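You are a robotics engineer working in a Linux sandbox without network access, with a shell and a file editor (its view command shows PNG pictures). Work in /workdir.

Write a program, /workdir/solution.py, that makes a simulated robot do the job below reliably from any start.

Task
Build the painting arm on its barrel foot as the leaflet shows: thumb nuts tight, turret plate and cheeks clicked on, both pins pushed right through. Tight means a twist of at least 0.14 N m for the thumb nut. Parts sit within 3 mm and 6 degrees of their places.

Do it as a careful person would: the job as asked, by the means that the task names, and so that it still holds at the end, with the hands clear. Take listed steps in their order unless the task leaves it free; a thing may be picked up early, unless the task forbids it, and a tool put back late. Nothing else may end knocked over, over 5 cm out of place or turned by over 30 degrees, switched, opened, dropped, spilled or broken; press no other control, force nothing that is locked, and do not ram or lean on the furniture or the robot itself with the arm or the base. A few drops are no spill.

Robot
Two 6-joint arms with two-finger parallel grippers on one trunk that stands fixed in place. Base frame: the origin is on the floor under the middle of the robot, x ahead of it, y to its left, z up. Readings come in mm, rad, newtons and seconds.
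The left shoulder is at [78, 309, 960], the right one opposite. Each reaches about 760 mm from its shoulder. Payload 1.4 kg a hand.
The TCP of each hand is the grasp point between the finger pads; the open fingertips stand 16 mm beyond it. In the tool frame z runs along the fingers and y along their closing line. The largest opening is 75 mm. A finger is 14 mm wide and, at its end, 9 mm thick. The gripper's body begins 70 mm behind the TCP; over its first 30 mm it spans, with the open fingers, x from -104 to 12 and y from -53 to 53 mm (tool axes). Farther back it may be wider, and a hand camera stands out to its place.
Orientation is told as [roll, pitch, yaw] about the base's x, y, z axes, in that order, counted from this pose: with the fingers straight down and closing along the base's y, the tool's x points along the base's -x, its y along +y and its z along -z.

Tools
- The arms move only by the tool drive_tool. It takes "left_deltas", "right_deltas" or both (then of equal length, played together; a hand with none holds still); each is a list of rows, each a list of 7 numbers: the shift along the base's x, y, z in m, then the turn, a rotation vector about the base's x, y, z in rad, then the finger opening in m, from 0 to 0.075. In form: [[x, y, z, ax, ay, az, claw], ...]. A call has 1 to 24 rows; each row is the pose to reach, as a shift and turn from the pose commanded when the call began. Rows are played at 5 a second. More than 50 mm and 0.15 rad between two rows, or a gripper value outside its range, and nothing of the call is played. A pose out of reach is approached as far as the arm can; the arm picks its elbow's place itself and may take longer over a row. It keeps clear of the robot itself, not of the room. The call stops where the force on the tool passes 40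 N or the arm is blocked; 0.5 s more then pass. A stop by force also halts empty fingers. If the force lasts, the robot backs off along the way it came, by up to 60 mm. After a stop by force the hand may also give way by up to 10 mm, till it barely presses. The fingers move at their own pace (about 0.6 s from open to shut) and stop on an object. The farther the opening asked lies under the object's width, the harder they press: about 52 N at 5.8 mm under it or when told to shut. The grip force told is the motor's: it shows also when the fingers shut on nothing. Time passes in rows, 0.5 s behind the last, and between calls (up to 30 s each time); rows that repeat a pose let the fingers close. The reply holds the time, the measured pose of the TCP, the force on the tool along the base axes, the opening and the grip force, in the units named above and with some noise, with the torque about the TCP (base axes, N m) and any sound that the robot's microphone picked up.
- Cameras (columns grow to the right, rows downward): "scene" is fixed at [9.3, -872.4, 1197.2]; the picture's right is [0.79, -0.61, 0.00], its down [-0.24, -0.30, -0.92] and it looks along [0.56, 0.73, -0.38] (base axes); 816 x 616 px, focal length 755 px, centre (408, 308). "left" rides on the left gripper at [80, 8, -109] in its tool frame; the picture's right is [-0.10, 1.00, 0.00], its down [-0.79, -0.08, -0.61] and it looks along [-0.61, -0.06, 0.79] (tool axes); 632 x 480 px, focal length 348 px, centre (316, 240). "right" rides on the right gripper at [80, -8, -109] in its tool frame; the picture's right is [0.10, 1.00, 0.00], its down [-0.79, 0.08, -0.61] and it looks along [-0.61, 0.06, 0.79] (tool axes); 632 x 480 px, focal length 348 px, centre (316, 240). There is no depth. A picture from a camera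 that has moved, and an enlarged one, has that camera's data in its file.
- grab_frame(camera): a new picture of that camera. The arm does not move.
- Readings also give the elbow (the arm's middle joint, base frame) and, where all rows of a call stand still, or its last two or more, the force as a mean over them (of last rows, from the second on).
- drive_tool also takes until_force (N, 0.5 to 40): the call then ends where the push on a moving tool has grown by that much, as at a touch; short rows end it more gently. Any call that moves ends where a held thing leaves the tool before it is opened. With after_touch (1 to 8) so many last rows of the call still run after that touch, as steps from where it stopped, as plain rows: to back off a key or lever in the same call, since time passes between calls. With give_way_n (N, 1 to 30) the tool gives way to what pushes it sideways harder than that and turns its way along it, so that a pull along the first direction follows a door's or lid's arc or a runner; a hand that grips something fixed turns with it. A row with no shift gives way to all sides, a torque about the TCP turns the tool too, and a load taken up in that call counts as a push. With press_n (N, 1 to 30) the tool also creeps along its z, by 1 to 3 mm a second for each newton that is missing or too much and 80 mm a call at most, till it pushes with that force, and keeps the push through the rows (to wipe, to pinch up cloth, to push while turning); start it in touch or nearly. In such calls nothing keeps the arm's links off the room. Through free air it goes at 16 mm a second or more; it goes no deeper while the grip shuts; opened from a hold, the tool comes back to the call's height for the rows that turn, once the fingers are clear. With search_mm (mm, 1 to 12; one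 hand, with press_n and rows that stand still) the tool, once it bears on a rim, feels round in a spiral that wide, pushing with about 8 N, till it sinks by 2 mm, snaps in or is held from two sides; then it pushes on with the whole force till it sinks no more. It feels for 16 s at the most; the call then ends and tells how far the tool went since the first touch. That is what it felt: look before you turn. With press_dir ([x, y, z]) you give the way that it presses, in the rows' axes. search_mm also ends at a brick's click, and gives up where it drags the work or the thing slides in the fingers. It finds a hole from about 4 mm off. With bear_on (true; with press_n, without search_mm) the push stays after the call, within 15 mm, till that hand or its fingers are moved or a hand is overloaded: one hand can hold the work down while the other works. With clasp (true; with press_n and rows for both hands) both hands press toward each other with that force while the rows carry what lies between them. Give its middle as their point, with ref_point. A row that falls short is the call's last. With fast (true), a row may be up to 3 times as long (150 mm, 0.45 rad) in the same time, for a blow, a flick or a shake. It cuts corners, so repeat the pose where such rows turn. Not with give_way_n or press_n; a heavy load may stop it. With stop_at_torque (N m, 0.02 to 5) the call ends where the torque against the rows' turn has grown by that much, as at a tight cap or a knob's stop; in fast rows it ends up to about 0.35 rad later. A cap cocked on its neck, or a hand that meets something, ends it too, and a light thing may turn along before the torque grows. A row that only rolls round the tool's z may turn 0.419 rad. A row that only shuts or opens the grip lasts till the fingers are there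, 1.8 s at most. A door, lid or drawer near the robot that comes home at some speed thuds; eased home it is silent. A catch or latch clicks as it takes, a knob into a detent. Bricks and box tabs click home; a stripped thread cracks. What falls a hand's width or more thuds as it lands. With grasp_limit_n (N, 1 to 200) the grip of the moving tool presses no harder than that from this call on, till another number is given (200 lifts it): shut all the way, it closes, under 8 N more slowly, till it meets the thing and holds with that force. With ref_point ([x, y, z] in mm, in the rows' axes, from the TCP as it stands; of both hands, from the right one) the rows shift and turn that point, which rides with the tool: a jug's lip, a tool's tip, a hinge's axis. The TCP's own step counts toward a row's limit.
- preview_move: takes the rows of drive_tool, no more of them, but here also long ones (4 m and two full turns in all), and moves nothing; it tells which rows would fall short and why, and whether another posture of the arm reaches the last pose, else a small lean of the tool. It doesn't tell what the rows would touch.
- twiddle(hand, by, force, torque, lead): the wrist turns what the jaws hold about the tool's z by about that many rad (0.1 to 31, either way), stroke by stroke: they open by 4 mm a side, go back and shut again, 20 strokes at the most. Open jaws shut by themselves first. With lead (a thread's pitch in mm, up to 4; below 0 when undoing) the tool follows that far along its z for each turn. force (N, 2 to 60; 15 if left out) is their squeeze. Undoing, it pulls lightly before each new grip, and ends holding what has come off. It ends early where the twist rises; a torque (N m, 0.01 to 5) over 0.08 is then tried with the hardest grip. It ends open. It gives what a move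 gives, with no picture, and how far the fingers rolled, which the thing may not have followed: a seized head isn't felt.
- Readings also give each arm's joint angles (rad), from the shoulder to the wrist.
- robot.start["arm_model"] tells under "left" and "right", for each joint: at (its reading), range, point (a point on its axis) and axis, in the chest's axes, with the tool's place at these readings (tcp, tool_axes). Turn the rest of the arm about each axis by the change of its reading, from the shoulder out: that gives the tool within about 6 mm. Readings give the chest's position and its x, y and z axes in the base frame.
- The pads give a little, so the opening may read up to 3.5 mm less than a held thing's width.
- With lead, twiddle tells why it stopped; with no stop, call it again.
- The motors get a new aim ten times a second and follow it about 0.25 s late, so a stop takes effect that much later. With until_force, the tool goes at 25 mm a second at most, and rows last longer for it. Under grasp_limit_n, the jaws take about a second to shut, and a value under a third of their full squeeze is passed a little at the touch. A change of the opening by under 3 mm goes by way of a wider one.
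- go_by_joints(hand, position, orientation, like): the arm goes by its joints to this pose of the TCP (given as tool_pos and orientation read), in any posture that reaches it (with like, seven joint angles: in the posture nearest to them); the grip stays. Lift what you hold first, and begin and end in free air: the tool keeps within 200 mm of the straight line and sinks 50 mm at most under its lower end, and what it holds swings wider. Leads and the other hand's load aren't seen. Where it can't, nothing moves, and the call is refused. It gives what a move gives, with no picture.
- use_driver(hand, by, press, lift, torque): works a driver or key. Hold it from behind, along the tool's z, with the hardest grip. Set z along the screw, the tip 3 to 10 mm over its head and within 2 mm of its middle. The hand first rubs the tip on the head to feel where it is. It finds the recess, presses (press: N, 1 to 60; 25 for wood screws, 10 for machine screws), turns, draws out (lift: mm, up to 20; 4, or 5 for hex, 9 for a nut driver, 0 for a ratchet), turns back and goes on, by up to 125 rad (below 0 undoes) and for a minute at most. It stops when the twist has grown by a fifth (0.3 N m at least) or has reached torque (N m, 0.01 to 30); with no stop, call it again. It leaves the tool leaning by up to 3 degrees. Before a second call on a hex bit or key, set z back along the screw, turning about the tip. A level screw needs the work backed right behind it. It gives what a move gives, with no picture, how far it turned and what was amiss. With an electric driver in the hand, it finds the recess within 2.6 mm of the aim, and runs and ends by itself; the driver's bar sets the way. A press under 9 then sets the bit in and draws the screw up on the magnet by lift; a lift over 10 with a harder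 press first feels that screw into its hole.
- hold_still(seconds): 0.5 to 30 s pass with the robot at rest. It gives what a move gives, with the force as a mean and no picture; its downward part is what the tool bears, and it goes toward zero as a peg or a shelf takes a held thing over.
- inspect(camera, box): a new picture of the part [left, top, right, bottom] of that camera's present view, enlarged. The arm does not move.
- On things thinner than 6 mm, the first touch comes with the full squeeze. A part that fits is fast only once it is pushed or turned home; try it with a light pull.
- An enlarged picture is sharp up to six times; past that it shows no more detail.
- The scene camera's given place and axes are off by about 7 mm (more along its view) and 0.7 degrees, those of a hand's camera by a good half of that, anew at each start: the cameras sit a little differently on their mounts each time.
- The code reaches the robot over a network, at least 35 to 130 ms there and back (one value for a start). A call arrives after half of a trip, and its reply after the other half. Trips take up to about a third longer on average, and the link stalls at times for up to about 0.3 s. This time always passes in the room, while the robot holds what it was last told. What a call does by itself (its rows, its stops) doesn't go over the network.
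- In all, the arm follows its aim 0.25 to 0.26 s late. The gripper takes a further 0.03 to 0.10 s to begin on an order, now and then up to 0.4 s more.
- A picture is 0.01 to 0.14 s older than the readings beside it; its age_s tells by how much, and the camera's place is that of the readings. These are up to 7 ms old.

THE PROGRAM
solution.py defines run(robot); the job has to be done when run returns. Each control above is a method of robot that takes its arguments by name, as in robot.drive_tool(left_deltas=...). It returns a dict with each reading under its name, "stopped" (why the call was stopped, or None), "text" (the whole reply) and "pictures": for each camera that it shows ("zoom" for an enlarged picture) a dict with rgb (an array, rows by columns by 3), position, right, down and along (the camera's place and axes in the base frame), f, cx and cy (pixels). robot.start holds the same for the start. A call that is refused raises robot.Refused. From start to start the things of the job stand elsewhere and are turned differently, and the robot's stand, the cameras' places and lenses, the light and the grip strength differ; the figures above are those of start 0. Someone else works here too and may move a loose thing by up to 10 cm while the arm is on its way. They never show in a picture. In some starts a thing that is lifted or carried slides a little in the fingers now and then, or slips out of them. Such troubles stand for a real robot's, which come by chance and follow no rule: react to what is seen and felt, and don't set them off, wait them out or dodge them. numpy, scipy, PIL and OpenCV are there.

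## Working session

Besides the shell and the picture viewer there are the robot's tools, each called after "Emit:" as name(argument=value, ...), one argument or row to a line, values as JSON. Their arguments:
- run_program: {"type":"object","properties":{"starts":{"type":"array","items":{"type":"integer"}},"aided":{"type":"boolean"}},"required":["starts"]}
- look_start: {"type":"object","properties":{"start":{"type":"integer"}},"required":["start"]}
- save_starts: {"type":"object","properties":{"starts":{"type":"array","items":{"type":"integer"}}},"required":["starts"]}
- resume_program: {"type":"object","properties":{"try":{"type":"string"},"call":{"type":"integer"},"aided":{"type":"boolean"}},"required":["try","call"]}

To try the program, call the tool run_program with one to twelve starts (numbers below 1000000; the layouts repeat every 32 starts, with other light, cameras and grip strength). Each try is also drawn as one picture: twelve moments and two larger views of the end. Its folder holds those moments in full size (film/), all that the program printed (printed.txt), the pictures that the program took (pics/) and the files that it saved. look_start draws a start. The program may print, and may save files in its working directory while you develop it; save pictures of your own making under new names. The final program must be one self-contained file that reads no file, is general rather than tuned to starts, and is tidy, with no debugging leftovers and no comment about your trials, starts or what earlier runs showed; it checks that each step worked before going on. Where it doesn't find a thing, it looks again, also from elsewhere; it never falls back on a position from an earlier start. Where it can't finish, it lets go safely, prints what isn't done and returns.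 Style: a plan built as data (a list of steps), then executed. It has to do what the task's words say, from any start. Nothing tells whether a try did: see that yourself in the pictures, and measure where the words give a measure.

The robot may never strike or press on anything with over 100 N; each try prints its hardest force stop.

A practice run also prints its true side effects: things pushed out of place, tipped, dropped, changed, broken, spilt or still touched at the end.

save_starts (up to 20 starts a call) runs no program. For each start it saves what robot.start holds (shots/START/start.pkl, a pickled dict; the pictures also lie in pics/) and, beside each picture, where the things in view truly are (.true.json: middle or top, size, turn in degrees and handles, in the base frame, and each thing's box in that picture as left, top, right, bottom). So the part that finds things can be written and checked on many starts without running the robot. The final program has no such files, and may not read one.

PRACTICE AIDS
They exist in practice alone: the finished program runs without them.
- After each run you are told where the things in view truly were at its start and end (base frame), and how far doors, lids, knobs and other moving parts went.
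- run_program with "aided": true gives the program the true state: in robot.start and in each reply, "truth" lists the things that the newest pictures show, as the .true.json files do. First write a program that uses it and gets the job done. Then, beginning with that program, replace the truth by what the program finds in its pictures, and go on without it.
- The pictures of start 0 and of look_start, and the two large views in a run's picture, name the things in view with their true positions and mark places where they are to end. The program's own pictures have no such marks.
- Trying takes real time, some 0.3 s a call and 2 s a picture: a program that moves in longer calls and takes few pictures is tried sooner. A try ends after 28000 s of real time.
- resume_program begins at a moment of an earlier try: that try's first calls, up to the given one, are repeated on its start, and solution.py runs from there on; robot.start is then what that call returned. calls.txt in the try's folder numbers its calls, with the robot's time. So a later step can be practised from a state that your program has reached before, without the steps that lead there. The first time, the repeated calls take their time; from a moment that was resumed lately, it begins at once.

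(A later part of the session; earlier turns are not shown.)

View /workdir/runs/035_start300/film.png

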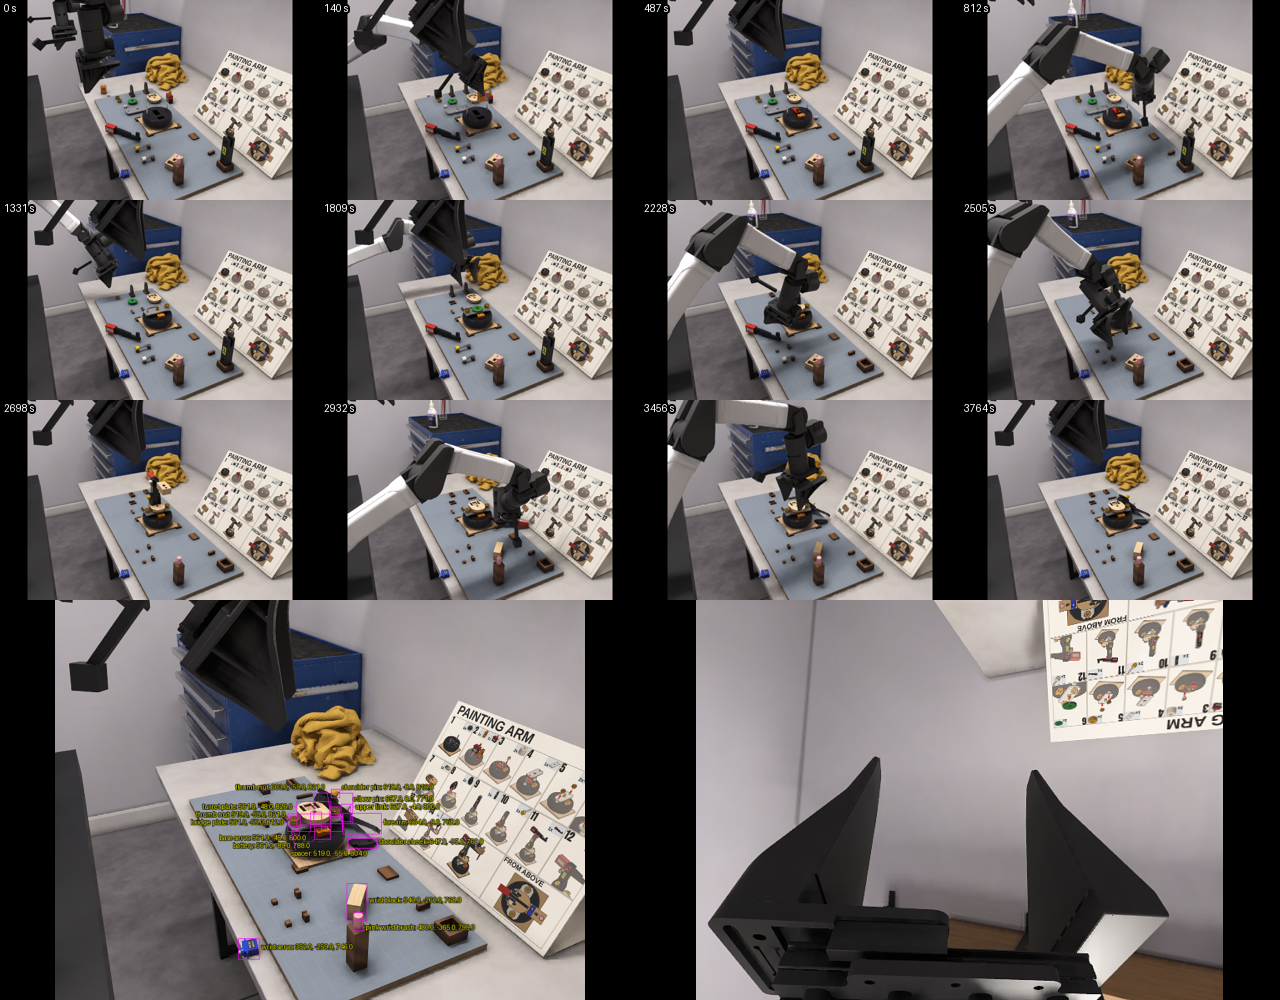

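View /workdir/runs/035_start306/film.png

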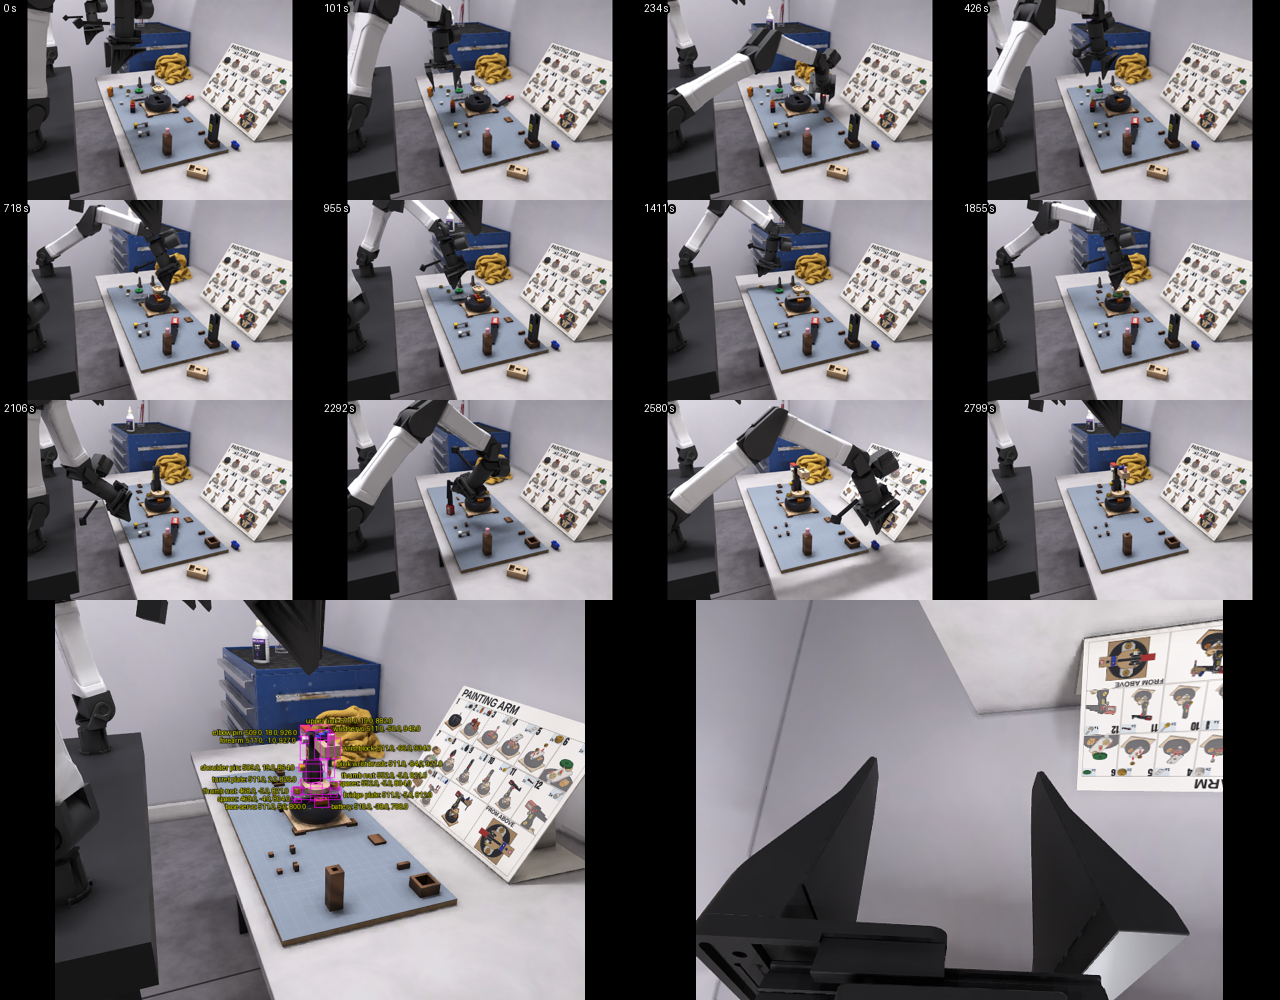

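View /workdir/runs/035_start309/film.png

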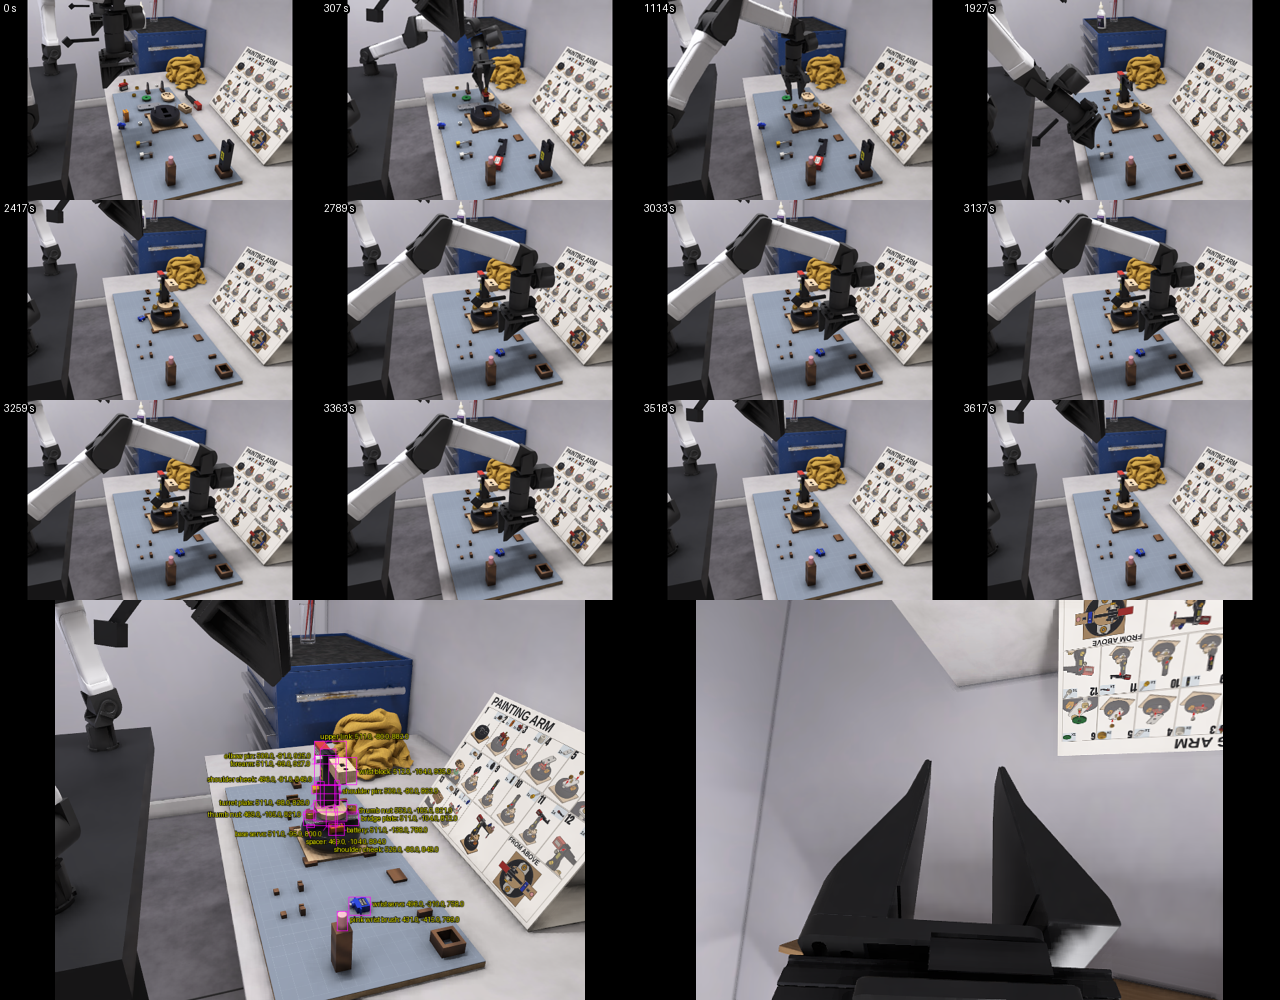

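```bash
cd /workdir; for s in 303 312 315 318 324 327; do echo "== $s"; cat runs/035_start$s/printed.txt; tail -1 runs/035_start$s/calls.txt; done; sed -n 2865,2905p solution.py; for s in 300 303 306 309 312 315 318 321 324 327; do cmp -s solution.py runs/035_start$s/solution.py && echo -n "same "; done
```

```text
== 303
The painting arm is built.
1449 1915.7 s inspect
== 312
The painting arm is built.
1943 2541.9 s inspect
== 315
The painting arm is built.
1674 2224.9 s inspect
== 318
The painting arm is built.
1573 2134.6 s inspect
== 324
Trouble with the shoulder pin: the part would not go in.
The painting arm is built.
1971 2457.2 s inspect
== 327
The painting arm is built.
1677 2314.8 s inspect
            raise Trouble("the part did not stay in its place")
        if step.finish == "screw":
            part.stuck = self.short(part, step) > step.stroke - 3.5
            if part.stuck:
                raise Trouble("the nut is not on its thread")
            self.screw(part, step)
        else:
            for force in (6, 7, 8) if step.frail else (14, 20, 26) if step.finish == "click" else (8, 12, 16):
                if step.finish == "push" and self.short(part, step) > step.slacks[0] + 4:
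                    self.push_on(part, step)
                if step.backs and not self.seated(part, step):
                    snaps = self.snaps
                    self.poke(part, step, force)
                    part.clicked = step.finish == "click" and self.snaps > snaps
            part.stuck = not self.seated(part, step)
            if part.stuck:
                raise Trouble("the part is not home")
        self.fitted[step.name] = part

    def click_again(self):
        """A pop tells that a clicked part has come loose: presses them in turn till as many have clicked."""
        steps = [step for step in reversed(PLAN) if step.finish == "click" and step.name in self.fitted]
        for force, step in itertools.product((16, 24), sorted(steps, key=lambda step: step.name != "far cheek")):
            if self.pops > 0 and step.name in self.fitted:
                snaps = self.snaps
                with contextlib.suppress(Trouble):
                    self.poke(self.fitted[step.name], step, force)
                self.pops -= self.snaps - snaps
        if self.pops > 0:
            print("A clicked part popped, and was not heard to click again.")
        self.pops = 0

    def leave_hole(self, step):
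        """Lets go of a held part that is well in its hole, and draws back one that has only begun to go in."""
        for arm in self.arms:
            if arm.load and arm.load.kind is step.kind and self.engaged(arm.load, step, 2):
                if self.on_rim(arm.load, step):
                    self.straight(arm, shifted(arm.tool(), -12 * self.way(step)), 3, until_force=14)
                else:
                    self.release(arm)

same same same same same same same same same same 
```

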